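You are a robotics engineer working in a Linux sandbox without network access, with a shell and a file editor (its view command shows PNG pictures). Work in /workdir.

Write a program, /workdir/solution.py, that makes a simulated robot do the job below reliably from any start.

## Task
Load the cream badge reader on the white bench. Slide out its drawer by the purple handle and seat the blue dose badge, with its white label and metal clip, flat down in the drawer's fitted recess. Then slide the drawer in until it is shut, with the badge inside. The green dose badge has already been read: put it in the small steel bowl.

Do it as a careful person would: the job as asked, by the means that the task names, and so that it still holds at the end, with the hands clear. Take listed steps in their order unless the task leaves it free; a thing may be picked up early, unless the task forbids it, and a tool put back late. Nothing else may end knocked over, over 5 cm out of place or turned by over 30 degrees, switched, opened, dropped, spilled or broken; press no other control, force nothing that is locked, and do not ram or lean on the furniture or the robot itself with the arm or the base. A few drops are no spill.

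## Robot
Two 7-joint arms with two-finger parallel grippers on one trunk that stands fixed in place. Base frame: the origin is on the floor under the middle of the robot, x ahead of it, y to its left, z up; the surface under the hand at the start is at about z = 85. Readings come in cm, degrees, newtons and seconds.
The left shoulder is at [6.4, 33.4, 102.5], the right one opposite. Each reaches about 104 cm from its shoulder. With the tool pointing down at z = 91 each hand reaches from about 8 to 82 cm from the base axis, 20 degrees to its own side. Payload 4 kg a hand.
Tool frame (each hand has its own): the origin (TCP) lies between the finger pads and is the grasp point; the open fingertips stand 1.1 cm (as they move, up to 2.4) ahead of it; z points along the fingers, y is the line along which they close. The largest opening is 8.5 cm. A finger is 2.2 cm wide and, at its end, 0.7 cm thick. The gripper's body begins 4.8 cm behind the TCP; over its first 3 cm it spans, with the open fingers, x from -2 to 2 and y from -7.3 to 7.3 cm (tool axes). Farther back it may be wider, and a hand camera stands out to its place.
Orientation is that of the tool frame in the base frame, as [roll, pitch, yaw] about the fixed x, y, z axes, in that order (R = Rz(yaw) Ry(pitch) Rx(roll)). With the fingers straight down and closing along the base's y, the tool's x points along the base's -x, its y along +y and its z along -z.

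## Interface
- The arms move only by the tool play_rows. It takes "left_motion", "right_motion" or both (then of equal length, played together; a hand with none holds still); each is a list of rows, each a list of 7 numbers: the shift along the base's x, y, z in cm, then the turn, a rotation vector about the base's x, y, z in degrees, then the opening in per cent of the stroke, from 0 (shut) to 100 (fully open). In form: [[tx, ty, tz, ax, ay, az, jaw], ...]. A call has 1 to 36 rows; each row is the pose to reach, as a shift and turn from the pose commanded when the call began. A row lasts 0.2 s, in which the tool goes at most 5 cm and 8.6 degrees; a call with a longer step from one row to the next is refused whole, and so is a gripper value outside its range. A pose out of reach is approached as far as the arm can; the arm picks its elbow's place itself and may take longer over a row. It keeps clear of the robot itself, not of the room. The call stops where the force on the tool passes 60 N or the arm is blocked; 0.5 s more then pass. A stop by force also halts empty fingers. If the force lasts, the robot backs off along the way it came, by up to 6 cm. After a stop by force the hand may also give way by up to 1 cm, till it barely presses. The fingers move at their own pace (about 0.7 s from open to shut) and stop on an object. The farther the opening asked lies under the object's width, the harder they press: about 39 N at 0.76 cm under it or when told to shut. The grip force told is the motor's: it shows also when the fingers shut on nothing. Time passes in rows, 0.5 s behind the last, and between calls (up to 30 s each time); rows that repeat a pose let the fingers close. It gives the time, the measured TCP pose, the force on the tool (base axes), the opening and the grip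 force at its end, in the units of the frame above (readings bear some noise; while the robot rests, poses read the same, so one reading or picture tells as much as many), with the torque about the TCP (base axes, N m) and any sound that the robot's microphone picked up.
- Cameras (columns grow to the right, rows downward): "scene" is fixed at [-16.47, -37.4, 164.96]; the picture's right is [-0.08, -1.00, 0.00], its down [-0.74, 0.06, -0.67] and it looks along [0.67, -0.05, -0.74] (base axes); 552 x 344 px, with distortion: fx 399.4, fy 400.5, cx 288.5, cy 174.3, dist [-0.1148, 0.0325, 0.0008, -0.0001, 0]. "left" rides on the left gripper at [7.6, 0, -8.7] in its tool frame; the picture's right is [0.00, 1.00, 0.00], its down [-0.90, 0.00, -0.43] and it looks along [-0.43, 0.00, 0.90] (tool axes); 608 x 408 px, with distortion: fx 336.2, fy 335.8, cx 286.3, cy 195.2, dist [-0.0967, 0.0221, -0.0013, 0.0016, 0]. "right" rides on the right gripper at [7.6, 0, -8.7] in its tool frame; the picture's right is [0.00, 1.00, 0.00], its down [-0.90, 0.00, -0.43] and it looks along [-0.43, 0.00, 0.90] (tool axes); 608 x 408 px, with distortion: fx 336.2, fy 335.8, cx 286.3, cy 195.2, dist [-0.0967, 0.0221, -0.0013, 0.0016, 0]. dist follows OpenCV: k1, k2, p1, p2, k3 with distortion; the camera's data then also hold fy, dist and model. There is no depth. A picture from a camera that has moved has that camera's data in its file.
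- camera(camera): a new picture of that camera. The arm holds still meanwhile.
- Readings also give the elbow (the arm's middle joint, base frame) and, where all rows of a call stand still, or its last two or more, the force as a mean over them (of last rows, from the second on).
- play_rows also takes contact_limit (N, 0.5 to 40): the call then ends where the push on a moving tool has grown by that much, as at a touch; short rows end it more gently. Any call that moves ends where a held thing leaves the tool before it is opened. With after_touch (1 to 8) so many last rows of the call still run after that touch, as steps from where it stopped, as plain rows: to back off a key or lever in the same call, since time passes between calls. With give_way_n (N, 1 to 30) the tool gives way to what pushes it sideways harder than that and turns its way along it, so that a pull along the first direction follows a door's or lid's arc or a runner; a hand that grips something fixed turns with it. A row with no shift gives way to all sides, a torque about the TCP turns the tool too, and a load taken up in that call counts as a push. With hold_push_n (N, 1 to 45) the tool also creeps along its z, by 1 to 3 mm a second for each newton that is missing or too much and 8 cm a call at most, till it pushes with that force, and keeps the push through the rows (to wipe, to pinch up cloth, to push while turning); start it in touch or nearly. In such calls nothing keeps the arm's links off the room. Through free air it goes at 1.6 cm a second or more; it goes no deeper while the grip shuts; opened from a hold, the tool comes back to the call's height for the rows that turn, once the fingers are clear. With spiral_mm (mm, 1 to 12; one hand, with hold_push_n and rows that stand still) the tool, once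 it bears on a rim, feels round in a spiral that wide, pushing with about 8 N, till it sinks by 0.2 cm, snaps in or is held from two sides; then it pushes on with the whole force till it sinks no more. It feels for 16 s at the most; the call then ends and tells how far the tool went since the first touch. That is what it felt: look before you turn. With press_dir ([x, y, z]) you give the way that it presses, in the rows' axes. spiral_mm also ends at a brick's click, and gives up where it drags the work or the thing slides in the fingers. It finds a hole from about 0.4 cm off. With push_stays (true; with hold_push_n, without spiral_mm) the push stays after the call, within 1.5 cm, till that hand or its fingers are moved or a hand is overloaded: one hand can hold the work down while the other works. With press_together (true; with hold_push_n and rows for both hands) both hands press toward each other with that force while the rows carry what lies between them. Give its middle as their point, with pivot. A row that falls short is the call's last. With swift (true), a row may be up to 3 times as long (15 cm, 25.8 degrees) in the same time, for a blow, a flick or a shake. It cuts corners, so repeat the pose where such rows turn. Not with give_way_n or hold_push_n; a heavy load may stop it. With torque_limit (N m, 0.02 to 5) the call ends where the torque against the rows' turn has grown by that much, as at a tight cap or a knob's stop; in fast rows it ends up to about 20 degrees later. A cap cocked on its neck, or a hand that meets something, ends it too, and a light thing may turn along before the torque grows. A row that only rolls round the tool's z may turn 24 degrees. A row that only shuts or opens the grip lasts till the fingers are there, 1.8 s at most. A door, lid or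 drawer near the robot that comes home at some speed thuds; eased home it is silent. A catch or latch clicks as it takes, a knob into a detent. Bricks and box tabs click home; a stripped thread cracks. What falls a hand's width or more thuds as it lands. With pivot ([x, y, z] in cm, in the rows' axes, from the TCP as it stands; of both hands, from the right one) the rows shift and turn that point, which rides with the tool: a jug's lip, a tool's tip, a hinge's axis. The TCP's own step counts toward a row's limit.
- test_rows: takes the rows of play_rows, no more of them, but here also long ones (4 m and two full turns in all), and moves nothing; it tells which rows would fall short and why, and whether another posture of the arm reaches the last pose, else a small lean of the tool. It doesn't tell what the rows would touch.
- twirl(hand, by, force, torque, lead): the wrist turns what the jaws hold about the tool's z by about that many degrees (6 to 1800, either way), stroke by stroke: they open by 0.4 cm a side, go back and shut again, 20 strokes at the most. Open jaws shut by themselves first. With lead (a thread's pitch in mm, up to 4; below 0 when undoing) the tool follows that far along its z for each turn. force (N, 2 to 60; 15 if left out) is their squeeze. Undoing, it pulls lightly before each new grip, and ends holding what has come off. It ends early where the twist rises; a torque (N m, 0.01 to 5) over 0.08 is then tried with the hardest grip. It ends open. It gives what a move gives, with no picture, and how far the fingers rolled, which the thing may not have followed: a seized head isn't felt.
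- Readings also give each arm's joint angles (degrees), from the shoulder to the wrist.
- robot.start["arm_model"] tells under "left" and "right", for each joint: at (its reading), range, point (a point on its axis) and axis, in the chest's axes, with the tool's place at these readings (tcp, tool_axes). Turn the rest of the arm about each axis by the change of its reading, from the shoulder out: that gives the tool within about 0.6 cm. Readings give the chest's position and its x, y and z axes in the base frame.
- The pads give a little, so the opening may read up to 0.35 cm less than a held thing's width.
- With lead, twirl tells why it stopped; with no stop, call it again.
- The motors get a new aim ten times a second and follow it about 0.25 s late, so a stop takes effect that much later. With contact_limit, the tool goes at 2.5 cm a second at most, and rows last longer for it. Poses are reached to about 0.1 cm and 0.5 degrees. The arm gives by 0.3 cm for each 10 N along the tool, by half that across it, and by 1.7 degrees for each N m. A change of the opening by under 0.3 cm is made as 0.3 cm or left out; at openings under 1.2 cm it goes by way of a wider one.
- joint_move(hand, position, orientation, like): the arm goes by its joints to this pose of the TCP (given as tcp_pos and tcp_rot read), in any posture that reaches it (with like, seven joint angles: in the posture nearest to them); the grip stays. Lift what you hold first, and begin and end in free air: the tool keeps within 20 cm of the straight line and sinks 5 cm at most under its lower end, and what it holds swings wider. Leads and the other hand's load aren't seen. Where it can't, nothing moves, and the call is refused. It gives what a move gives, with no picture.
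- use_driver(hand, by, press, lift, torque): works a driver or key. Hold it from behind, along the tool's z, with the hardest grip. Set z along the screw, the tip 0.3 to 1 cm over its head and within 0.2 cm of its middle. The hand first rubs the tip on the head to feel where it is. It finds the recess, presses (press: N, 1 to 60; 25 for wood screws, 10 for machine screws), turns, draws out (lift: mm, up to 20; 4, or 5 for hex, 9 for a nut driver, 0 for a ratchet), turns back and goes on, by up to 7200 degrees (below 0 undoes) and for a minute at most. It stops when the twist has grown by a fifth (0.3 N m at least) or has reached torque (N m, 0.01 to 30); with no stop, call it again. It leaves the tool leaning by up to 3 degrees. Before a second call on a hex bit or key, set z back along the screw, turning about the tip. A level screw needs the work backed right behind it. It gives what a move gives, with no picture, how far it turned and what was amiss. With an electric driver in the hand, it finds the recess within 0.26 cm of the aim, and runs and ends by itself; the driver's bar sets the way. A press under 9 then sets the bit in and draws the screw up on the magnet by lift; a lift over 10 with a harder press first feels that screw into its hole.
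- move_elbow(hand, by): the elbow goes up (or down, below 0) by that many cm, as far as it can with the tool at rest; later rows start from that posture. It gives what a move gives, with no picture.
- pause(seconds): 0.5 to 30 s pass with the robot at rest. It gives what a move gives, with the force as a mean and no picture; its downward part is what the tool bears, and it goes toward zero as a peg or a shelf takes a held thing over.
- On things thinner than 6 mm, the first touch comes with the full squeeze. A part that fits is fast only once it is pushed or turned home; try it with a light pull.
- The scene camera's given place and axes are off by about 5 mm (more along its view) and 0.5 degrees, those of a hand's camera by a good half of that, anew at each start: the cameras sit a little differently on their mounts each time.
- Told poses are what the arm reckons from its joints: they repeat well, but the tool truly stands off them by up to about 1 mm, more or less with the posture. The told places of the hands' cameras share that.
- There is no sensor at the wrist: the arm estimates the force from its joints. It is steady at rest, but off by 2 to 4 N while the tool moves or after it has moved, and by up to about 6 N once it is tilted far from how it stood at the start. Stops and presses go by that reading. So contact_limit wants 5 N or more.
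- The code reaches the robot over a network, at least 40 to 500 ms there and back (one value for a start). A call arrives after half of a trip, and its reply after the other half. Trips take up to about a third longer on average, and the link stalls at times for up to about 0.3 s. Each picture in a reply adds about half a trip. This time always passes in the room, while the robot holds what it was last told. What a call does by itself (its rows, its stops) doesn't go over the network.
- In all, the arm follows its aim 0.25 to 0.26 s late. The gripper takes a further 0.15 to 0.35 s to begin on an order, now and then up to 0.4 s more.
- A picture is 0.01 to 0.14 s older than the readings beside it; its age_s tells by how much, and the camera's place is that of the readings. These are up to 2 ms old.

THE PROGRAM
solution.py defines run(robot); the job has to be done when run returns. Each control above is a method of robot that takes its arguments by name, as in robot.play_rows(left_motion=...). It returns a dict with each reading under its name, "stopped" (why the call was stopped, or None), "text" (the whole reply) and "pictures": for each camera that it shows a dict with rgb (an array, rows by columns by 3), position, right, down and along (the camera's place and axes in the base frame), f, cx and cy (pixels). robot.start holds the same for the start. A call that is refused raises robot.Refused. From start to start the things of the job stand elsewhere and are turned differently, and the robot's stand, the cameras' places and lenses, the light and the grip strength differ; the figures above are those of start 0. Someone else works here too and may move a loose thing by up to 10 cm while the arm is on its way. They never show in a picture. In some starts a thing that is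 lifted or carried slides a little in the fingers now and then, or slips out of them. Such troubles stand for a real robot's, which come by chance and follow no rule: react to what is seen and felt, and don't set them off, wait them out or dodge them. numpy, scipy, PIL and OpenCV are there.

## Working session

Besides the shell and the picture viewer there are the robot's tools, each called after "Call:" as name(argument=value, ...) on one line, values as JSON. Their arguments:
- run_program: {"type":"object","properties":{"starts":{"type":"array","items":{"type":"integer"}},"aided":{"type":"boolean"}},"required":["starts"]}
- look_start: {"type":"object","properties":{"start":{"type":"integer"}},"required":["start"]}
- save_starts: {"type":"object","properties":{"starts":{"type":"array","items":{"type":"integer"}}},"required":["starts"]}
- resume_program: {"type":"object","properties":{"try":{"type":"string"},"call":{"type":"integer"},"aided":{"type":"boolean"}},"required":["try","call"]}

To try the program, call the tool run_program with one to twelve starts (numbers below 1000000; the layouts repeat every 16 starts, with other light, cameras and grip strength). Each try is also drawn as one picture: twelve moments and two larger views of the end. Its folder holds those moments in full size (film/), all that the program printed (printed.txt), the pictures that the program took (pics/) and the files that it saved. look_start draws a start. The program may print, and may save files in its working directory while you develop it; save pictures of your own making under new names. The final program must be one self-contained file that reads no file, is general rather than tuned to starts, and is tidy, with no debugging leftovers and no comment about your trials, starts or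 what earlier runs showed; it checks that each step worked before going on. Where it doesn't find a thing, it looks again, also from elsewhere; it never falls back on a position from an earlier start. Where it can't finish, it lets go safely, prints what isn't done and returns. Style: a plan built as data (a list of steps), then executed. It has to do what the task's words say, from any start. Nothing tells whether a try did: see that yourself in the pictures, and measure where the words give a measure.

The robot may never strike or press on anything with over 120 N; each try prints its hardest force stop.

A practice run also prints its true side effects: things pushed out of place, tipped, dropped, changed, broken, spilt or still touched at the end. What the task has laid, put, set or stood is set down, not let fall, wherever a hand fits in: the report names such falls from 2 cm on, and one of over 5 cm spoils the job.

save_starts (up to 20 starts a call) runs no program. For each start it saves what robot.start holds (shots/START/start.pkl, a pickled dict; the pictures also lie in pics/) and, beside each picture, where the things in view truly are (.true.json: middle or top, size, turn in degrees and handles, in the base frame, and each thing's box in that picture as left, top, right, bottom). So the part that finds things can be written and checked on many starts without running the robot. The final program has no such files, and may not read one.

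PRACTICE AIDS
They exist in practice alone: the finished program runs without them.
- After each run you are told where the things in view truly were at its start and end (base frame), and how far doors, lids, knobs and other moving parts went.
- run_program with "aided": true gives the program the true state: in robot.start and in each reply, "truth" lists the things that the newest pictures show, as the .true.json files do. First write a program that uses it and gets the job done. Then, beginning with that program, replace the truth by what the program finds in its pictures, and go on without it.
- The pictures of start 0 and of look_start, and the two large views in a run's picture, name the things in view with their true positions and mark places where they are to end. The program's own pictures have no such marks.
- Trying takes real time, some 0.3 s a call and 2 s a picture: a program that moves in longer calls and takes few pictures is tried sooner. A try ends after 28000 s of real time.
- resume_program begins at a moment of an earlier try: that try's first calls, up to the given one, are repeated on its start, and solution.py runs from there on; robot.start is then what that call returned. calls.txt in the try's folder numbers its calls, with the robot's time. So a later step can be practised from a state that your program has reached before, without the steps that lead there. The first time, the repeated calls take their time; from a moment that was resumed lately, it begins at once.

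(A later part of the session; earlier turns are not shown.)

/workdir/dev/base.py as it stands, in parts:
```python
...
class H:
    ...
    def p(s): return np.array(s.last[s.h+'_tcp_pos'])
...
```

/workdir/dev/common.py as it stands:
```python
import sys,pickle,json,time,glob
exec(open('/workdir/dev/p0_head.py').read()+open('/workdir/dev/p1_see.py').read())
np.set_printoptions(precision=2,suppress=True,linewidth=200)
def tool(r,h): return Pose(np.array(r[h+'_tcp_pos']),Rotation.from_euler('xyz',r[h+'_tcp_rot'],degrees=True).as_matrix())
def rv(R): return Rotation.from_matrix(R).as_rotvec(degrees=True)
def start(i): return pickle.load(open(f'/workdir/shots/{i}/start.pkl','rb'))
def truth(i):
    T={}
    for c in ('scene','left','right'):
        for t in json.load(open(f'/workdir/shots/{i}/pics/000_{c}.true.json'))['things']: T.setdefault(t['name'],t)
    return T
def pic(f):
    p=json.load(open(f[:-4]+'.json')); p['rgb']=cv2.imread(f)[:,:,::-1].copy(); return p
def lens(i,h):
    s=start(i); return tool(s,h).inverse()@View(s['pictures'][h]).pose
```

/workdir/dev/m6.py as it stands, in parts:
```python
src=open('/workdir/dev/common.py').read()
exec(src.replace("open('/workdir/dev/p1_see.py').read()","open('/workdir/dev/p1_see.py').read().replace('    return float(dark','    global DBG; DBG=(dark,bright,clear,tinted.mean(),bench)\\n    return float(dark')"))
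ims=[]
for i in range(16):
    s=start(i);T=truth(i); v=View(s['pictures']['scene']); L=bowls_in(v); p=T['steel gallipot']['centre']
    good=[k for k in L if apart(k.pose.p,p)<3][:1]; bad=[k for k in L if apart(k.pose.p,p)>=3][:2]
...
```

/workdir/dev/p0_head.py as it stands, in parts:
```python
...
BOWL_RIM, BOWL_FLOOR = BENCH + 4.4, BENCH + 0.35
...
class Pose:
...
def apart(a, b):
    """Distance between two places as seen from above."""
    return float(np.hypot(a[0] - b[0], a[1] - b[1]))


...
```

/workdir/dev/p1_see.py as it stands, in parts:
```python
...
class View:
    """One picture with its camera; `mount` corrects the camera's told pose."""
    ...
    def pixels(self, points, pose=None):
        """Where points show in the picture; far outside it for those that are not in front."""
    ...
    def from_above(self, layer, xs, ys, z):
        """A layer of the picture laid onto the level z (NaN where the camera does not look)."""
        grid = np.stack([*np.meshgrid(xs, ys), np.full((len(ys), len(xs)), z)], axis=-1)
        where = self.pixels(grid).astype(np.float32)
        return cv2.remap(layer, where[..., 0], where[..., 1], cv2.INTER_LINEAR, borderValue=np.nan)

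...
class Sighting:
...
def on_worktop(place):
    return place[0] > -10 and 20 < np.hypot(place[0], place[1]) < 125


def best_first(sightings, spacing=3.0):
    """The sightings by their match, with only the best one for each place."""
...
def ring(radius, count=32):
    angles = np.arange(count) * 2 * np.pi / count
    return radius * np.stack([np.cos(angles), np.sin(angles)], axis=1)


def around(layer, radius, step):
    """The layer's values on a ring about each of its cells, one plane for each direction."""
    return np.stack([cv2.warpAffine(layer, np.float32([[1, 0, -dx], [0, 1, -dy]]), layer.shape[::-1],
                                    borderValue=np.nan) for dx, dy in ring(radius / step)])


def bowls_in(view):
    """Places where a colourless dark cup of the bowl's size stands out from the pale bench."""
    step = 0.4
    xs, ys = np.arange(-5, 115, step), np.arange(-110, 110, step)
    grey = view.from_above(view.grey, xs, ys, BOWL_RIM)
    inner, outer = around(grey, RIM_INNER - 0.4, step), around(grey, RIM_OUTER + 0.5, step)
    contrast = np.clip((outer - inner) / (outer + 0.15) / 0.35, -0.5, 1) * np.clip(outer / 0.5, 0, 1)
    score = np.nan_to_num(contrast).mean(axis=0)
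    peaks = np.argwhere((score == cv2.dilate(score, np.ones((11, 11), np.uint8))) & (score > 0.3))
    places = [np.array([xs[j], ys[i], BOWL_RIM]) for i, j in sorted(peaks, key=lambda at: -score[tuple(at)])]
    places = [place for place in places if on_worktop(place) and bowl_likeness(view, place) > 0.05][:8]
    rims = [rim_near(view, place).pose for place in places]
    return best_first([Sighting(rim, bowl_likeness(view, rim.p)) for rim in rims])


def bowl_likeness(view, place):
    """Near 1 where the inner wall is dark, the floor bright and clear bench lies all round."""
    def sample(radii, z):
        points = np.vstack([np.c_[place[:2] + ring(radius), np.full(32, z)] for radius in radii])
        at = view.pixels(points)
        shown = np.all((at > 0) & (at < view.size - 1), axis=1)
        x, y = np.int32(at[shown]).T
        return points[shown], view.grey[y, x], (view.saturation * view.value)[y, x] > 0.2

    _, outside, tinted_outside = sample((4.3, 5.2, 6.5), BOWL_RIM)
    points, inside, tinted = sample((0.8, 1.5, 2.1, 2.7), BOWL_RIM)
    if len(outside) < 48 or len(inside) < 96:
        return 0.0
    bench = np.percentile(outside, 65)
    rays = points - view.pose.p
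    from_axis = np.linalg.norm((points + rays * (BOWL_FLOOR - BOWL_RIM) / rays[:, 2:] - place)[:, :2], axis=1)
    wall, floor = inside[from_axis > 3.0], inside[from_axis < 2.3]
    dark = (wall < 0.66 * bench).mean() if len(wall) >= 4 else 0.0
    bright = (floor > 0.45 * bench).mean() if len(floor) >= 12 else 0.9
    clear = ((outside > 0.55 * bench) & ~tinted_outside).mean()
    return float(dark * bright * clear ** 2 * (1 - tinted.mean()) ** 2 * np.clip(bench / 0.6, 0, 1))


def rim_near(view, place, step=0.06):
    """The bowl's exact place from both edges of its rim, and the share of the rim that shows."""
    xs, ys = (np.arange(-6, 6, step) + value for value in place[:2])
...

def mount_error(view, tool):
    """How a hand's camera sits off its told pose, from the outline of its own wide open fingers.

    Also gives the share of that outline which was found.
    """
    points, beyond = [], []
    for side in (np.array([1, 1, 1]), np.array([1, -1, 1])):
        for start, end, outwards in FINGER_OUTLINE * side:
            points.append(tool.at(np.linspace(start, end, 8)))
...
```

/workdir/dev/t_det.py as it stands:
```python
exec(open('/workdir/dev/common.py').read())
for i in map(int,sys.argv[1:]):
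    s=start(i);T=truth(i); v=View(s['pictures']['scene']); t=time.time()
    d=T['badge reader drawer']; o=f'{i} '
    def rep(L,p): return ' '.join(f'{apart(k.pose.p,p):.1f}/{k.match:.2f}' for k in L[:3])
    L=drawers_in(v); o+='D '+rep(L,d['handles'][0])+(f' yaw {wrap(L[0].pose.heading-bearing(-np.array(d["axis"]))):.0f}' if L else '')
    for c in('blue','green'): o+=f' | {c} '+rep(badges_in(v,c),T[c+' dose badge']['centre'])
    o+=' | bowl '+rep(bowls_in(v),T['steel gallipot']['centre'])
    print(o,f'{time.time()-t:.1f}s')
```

View /workdir/view/a.png

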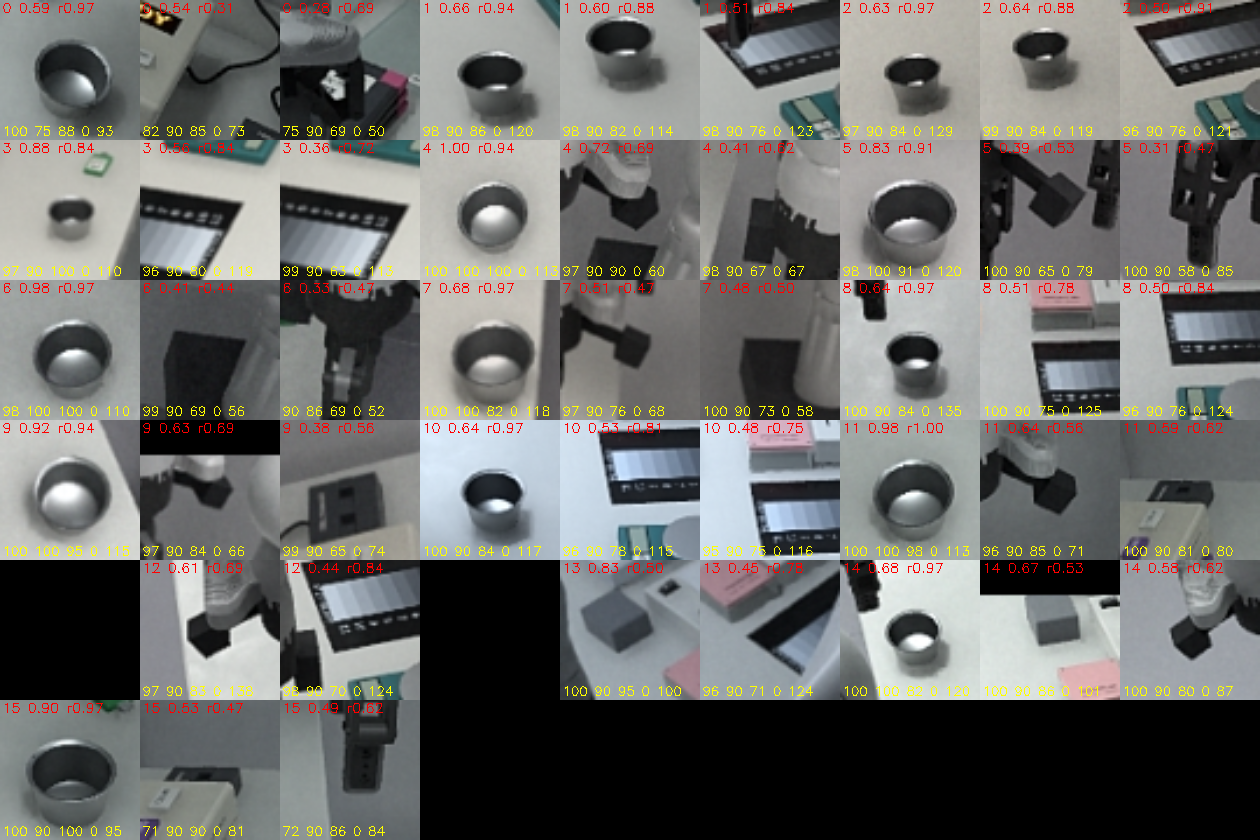

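```bash
cd /workdir; python3 - <<'EOF'
s=open('dev/p1_see.py').read()
a=s.index('def bowls_in'); b=s.index('def mount_error')
s=s[:a]+'''def bowls_in(view):
    """Places where a round, colourless, dark cup of the bowl's size stands out from the pale bench."""
    step = 0.4
    xs, ys = np.arange(-5, 115, step), np.arange(-110, 110, step)
    grey = view.from_above(view.grey, xs, ys, BOWL_RIM)
    inner, outer = around(grey, RIM_INNER - 0.4, step), around(grey, RIM_OUTER + 0.5, step)
    contrast = np.clip((outer - inner) / (outer + 0.15) / 0.35, -0.5, 1) * np.clip(outer / 0.5, 0, 1)
    score = np.nan_to_num(contrast).mean(axis=0)
    peaks = np.argwhere((score == cv2.dilate(score, np.ones((11, 11), np.uint8))) & (score > 0.3))
    places = [place for place in (np.array([xs[j], ys[i], BOWL_RIM]) for i, j in peaks) if on_worktop(place)]
    rims = [rim_near(view, place) for place in sorted(places, key=lambda place: -bowl_likeness(view, place))[:8]]
    return best_first([Sighting(rim.pose, rim.match ** 2 * bowl_likeness(view, rim.pose.p)) for rim in rims], 8.0)


def bowl_likeness(view, place):
    """Near 1 where the inner wall is dark and clear bench lies all round."""
    def sample(radii):
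        points = np.vstack([np.c_[place[:2] + ring(radius), np.full(32, BOWL_RIM)] for radius in radii])
        at = view.pixels(points)
        shown = np.all((at > 0) & (at < view.size - 1), axis=1)
        rays = points[shown] - view.pose.p
        deeper = [points[shown] - rays * depth / rays[:, 2:] - place for depth in (2.0, BOWL_RIM - BOWL_FLOOR)]
        x, y = np.int32(at[shown]).T
        return view.grey[y, x], (view.saturation * view.value)[y, x] > 0.2, np.linalg.norm(np.array(deeper)[..., :2], axis=2)

    outside, tinted_outside, off_axis = sample((4.3, 5.2, 6.5))
    beside = off_axis.min(axis=0) > RIM_OUTER
    inside, tinted_inside, off_axis = sample((0.8, 1.5, 2.1, 2.7))
    wall = inside[off_axis[1] > RIM_INNER]
    if beside.sum() < 40 or len(wall) < 8:
        return 0.0
    bench = np.percentile(outside[beside], 65)
    clear = ((outside > 0.5 * bench) & ~tinted_outside)[beside].mean()
    return float((wall < 0.7 * bench).mean() * clear ** 2 * (1 - tinted_inside.mean()) * min(bench / 0.6, 1))


def rim_near(view, place, step=0.06):
    """The bowl's exact place from both edges of its rim, and the share of the rim that shows."""
    xs, ys = (np.arange(-6, 6, step) + value for value in place[:2])
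    grey = cv2.GaussianBlur(view.from_above(view.grey, xs, ys, BOWL_RIM), (0, 0), 1.5)
    slopes = [np.nan_to_num(slope / step) for slope in np.gradient(grey)[::-1]]
    cos, sin = ring(1.0).T[:, :, None, None].astype(np.float32)
    edges = []
    for radius in (RIM_INNER, RIM_OUTER):
        dx, dy = (np.nan_to_num(around(slope, radius, step)) for slope in slopes)
        edges.append(np.clip(np.abs(dx * cos + dy * sin) - 1.5 * np.abs(dy * cos - dx * sin), 0, 1))
    score = np.sqrt(edges).mean(axis=(0, 1))
    score[np.hypot(*np.meshgrid(xs - place[0], ys - place[1])) > 2.0] = 0
    i, j = np.unravel_index(cv2.GaussianBlur(score, (0, 0), 1).argmax(), score.shape)
    shown = (np.maximum(edges[0][:, i, j], edges[1][:, i, j]) > 0.06).mean()
    return Sighting(Pose(np.array([xs[j], ys[i], BOWL_RIM]), np.eye(3)), float(shown))


'''+s[b:]
open('dev/p1_see.py','w').write(s)
EOF
python3 dev/t_cal.py | tail -n 6; python3 dev/t_det.py $(seq 0 15) | sed 's/ D .*| bowl/ bowl/'
```

```text
w0 [(array([ 27.5 , -57.32]), 0.9), (array([ 35.46, -43.44]), 0.08), (array([ 24.38, -46.02]), 0.07)] (array([ 27.5 , -57.32,  89.4 ]), 1.0) 0.633026123046875
w1 [(array([ 27.5, -57.3]), 0.69), (array([ 34.9 , -51.04]), 0.07), (array([ 16.08, -58.72]), 0.06)] (array([ 27.5, -57.3,  89.4]), 1.0) 0.5044834613800049
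w2 [(array([ 27.44, -57.44]), 0.51), (array([ 22.4, -47.1]), 0.03), (array([ 18.56, -59.02]), 0.02)] (array([ 27.44, -57.44,  89.4 ]), 1.0) 0.560107946395874
w2b [(array([ 27.42, -57.4 ]), 0.21), (array([  9. , -37.6]), 0.13), (array([ 29.3, -33.5]), 0.09)] (array([ 27.42, -57.4 ,  89.4 ]), 0.625) 0.5599493980407715
w3 [(array([ 27.46, -57.06]), 1.0), (array([ 38.44, -54.48]), 0.09), (array([ 21.5 , -48.34]), 0.03)] (array([ 27.46, -57.06,  89.4 ]), 1.0) 0.3013274669647217
g1 [(array([ 37.2 , -50.02]), 0.15), (array([ 46.04, -45.64]), 0.03), (array([ 27.6 , -57.04]), 0.0)] (array([ 37.2 , -50.02,  89.4 ]), 0.5) 0.41246557235717773
0 bowl 0.5/0.88 132.1/0.25 57.1/0.22 1.1s
1 bowl 0.8/0.85 83.3/0.16 49.3/0.14 1.3s
2 bowl 1.1/0.99 45.8/0.16 60.5/0.15 1.6s
3 bowl 1.8/0.75 38.8/0.18 33.7/0.10 1.2s
4 bowl 1.1/1.00 70.0/0.23 28.6/0.12 1.2s
5 bowl 0.5/0.94 22.9/0.13 23.5/0.13 1.3s
6 bowl 0.2/1.00 56.8/0.20 36.4/0.14 1.2s
7 bowl 57.2/0.20 23.0/0.13 93.0/0.10 1.2s
8 bowl 1.4/0.94 84.0/0.12 35.0/0.09 1.4s
9 bowl 0.7/0.87 84.2/0.20 96.3/0.13 1.1s
10 bowl 1.4/0.91 65.5/0.16 31.1/0.12 1.5s
11 bowl 0.5/1.00 80.8/0.26 26.8/0.12 1.4s
12 bowl 60.6/0.15 33.9/0.12 58.7/0.07 1.4s
13 bowl 77.8/0.39 63.6/0.15 39.5/0.14 1.4s
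14 bowl 66.2/0.33 52.5/0.18 63.9/0.18 1.5s
15 bowl 0.5/1.00 39.7/0.18 30.3/0.12 1.4s
```

```bash
cd /workdir; cat > dev/m7.py <<'EOF'
src=open('/workdir/dev/common.py').read()
exec(src.replace("open('/workdir/dev/p1_see.py').read()","open('/workdir/dev/p1_see.py').read().replace('    rims = [','    global DBG; DBG=places\\n    rims = [')"))
for i in (7,12,13,14,0,5):
    s=start(i);T=truth(i); v=View(s['pictures']['scene']); L=bowls_in(v); p=np.array(T['steel gallipot']['centre']);p[2]=BOWL_RIM
    r=rim_near(v,p); print(i,len(DBG),'true',r.pose.p-p,r.match,bowl_likeness(v,r.pose.p),[((q-p)[:2],round(bowl_likeness(v,q),2)) for q in DBG if apart(q,p)<6],np.array(sorted([bowl_likeness(v,q) for q in DBG])[::-1][:12]))
EOF
python3 dev/m7.py
```

```text
7 59 true [-0.3   0.06  0.  ] 0.96875 0.6769748437750361 [(array([-0.1,  0.8]), 0.66)] [0.94 0.92 0.77 0.73 0.71 0.7  0.69 0.68 0.66 0.64 0.61 0.61]
12 100 true [ 0.66 -0.36  0.  ] 1.0 0.853869572183945 [(array([ 1.6, -3.9]), 0.27), (array([ 0.8, -0.3]), 0.85)] [0.99 0.95 0.95 0.95 0.95 0.89 0.88 0.87 0.85 0.84 0.8  0.79]
13 94 true [-0.24  0.84  0.  ] 0.75 0.7192757570902099 [(array([-3. , -1.4]), 0.18), (array([-0.6,  4.2]), 0.47)] [1.   0.97 0.92 0.91 0.91 0.87 0.86 0.85 0.82 0.82 0.8  0.79]
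14 94 true [-0.18 -1.02  0.  ] 0.9375 0.9235958846348457 [(array([ 0.1, -5.2]), 0.33), (array([-0.3, -0.4]), 0.83)] [0.98 0.97 0.96 0.95 0.95 0.93 0.92 0.92 0.91 0.91 0.9  0.85]
0 70 true [0.48 0.12 0.  ] 1.0 0.8573388203017833 [(array([0.9, 0.4]), 0.86)] [1.   0.97 0.87 0.86 0.8  0.78 0.78 0.76 0.73 0.66 0.62 0.52]
5 62 true [0.18 0.42 0.  ] 0.96875 1.0 [(array([0., 0.]), 0.99), (array([-1.2,  2.8]), 0.4)] [0.99 0.93 0.89 0.85 0.85 0.7  0.69 0.63 0.62 0.6  0.52 0.5 ]
```

```bash
cd /workdir; python3 - <<'EOF'
s=open('dev/p1_see.py').read()
s=s.replace("rims = [rim_near(view, place) for place in sorted(places, key=lambda place: -bowl_likeness(view, place))[:8]]","rims = [rim_near(view, place) for place in places if bowl_likeness(view, place) > 0.15]")
a=s.index('def rim_near'); b=s.index('def mount_error')
s=s[:a]+'''def rim_near(view, place):
    """The bowl's exact place from both edges of its rim, and the share of the rim that shows."""
    step, span = 0.06, 6.3
    grey = view.from_above(view.grey, *(np.arange(-span, span, step) + value for value in place[:2]), BOWL_RIM)
    slope_y, slope_x = np.nan_to_num(np.gradient(cv2.GaussianBlur(grey, (0, 0), 1.5), step))
    rims, (cos, sin) = np.stack([ring(RIM_INNER), ring(RIM_OUTER)]), ring(1.0).T
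    middle = np.zeros(2)
    for reach, count in ((2.1, 29), (0.2, 11)):
        offsets = np.linspace(-reach, reach, count)
        middles = middle + np.stack(np.meshgrid(offsets, offsets), axis=-1).reshape(-1, 2)
        x, y = np.moveaxis(np.rint((middles[:, None, None] + rims + span) / step).astype(int), -1, 0)
        dx, dy = slope_x[y, x], slope_y[y, x]
        edges = np.clip(np.abs(dx * cos + dy * sin) - 1.5 * np.abs(dy * cos - dx * sin), 0, 1)
        best = np.sqrt(edges).mean(axis=(1, 2)).argmax()
        middle = middles[best]
    shown = (edges[best].max(axis=0) > 0.06).mean()
    return Sighting(Pose(np.r_[place[:2] + middle, BOWL_RIM], np.eye(3)), float(shown))


'''+s[b:]
open('dev/p1_see.py','w').write(s)
EOF
python3 dev/t_cal.py | tail -n 6; python3 dev/t_det.py $(seq 0 15) | sed 's/ D .*| bowl/ bowl/'
```

```text
w0 [(array([ 27.5 , -57.31]), 0.9), (array([ 35.44, -43.39]), 0.09), (array([ 24.39, -46.02]), 0.09)] (array([ 27.5 , -57.31,  89.4 ]), 1.0) 0.2313694953918457
w1 [(array([ 27.46, -57.34]), 0.69), (array([ 34.79, -51.14]), 0.08), (array([ 16.13, -58.78]), 0.04)] (array([ 27.46, -57.34,  89.4 ]), 1.0) 0.14095187187194824
w2 [(array([ 27.46, -57.5 ]), 0.51), (array([ 18.58, -59.17]), 0.03), (array([ 29.2 , -48.75]), 0.01)] (array([ 27.46, -57.46,  89.4 ]), 1.0) 0.15990567207336426
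w2b [(array([ 27.41, -57.4 ]), 0.18), (array([  9.  , -37.56]), 0.13), (array([ 29.3 , -33.05]), 0.09)] (array([ 27.37, -57.4 ,  89.4 ]), 0.625) 0.16967558860778809
w3 [(array([ 27.44, -57.04]), 1.0), (array([ 38.38, -54.49]), 0.08)] (array([ 27.48, -57.08,  89.4 ]), 1.0) 0.1316077709197998
g1 [(array([ 37.2 , -50.01]), 0.14), (array([ 46.02, -45.63]), 0.03), (array([ 27.56, -57.06]), 0.0)] (array([ 37.2 , -50.01,  89.4 ]), 0.5) 0.1539762020111084
0 bowl 0.5/0.88 57.2/0.26 132.2/0.25 1.2s
1 bowl 0.8/0.91 27.5/0.23 86.4/0.22 1.0s
2 bowl 0.9/0.86 39.7/0.22 26.9/0.21 1.3s
3 bowl 1.8/0.69 38.8/0.16 47.0/0.11 0.9s
4 bowl 1.1/1.00 74.2/0.28 70.0/0.26 1.1s
5 bowl 0.5/0.94 24.1/0.19 34.7/0.16 1.2s
6 bowl 0.5/0.98 56.8/0.20 78.0/0.15 1.4s
7 bowl 0.3/0.68 57.2/0.23 94.6/0.18 1.0s
8 bowl 1.4/0.94 45.7/0.22 21.3/0.20 1.3s
9 bowl 0.4/0.82 84.3/0.21 96.2/0.15 1.0s
10 bowl 1.3/0.97 95.6/0.27 43.7/0.23 1.3s
11 bowl 0.5/1.00 80.9/0.26 60.4/0.19 0.9s
12 bowl 0.7/0.85 31.6/0.25 63.5/0.23 1.4s
13 bowl 77.8/0.38 20.8/0.26 69.6/0.23 1.3s
14 bowl 1.0/0.81 66.1/0.35 36.4/0.25 1.4s
15 bowl 0.6/1.00 39.8/0.18 70.7/0.16 1.6s
```

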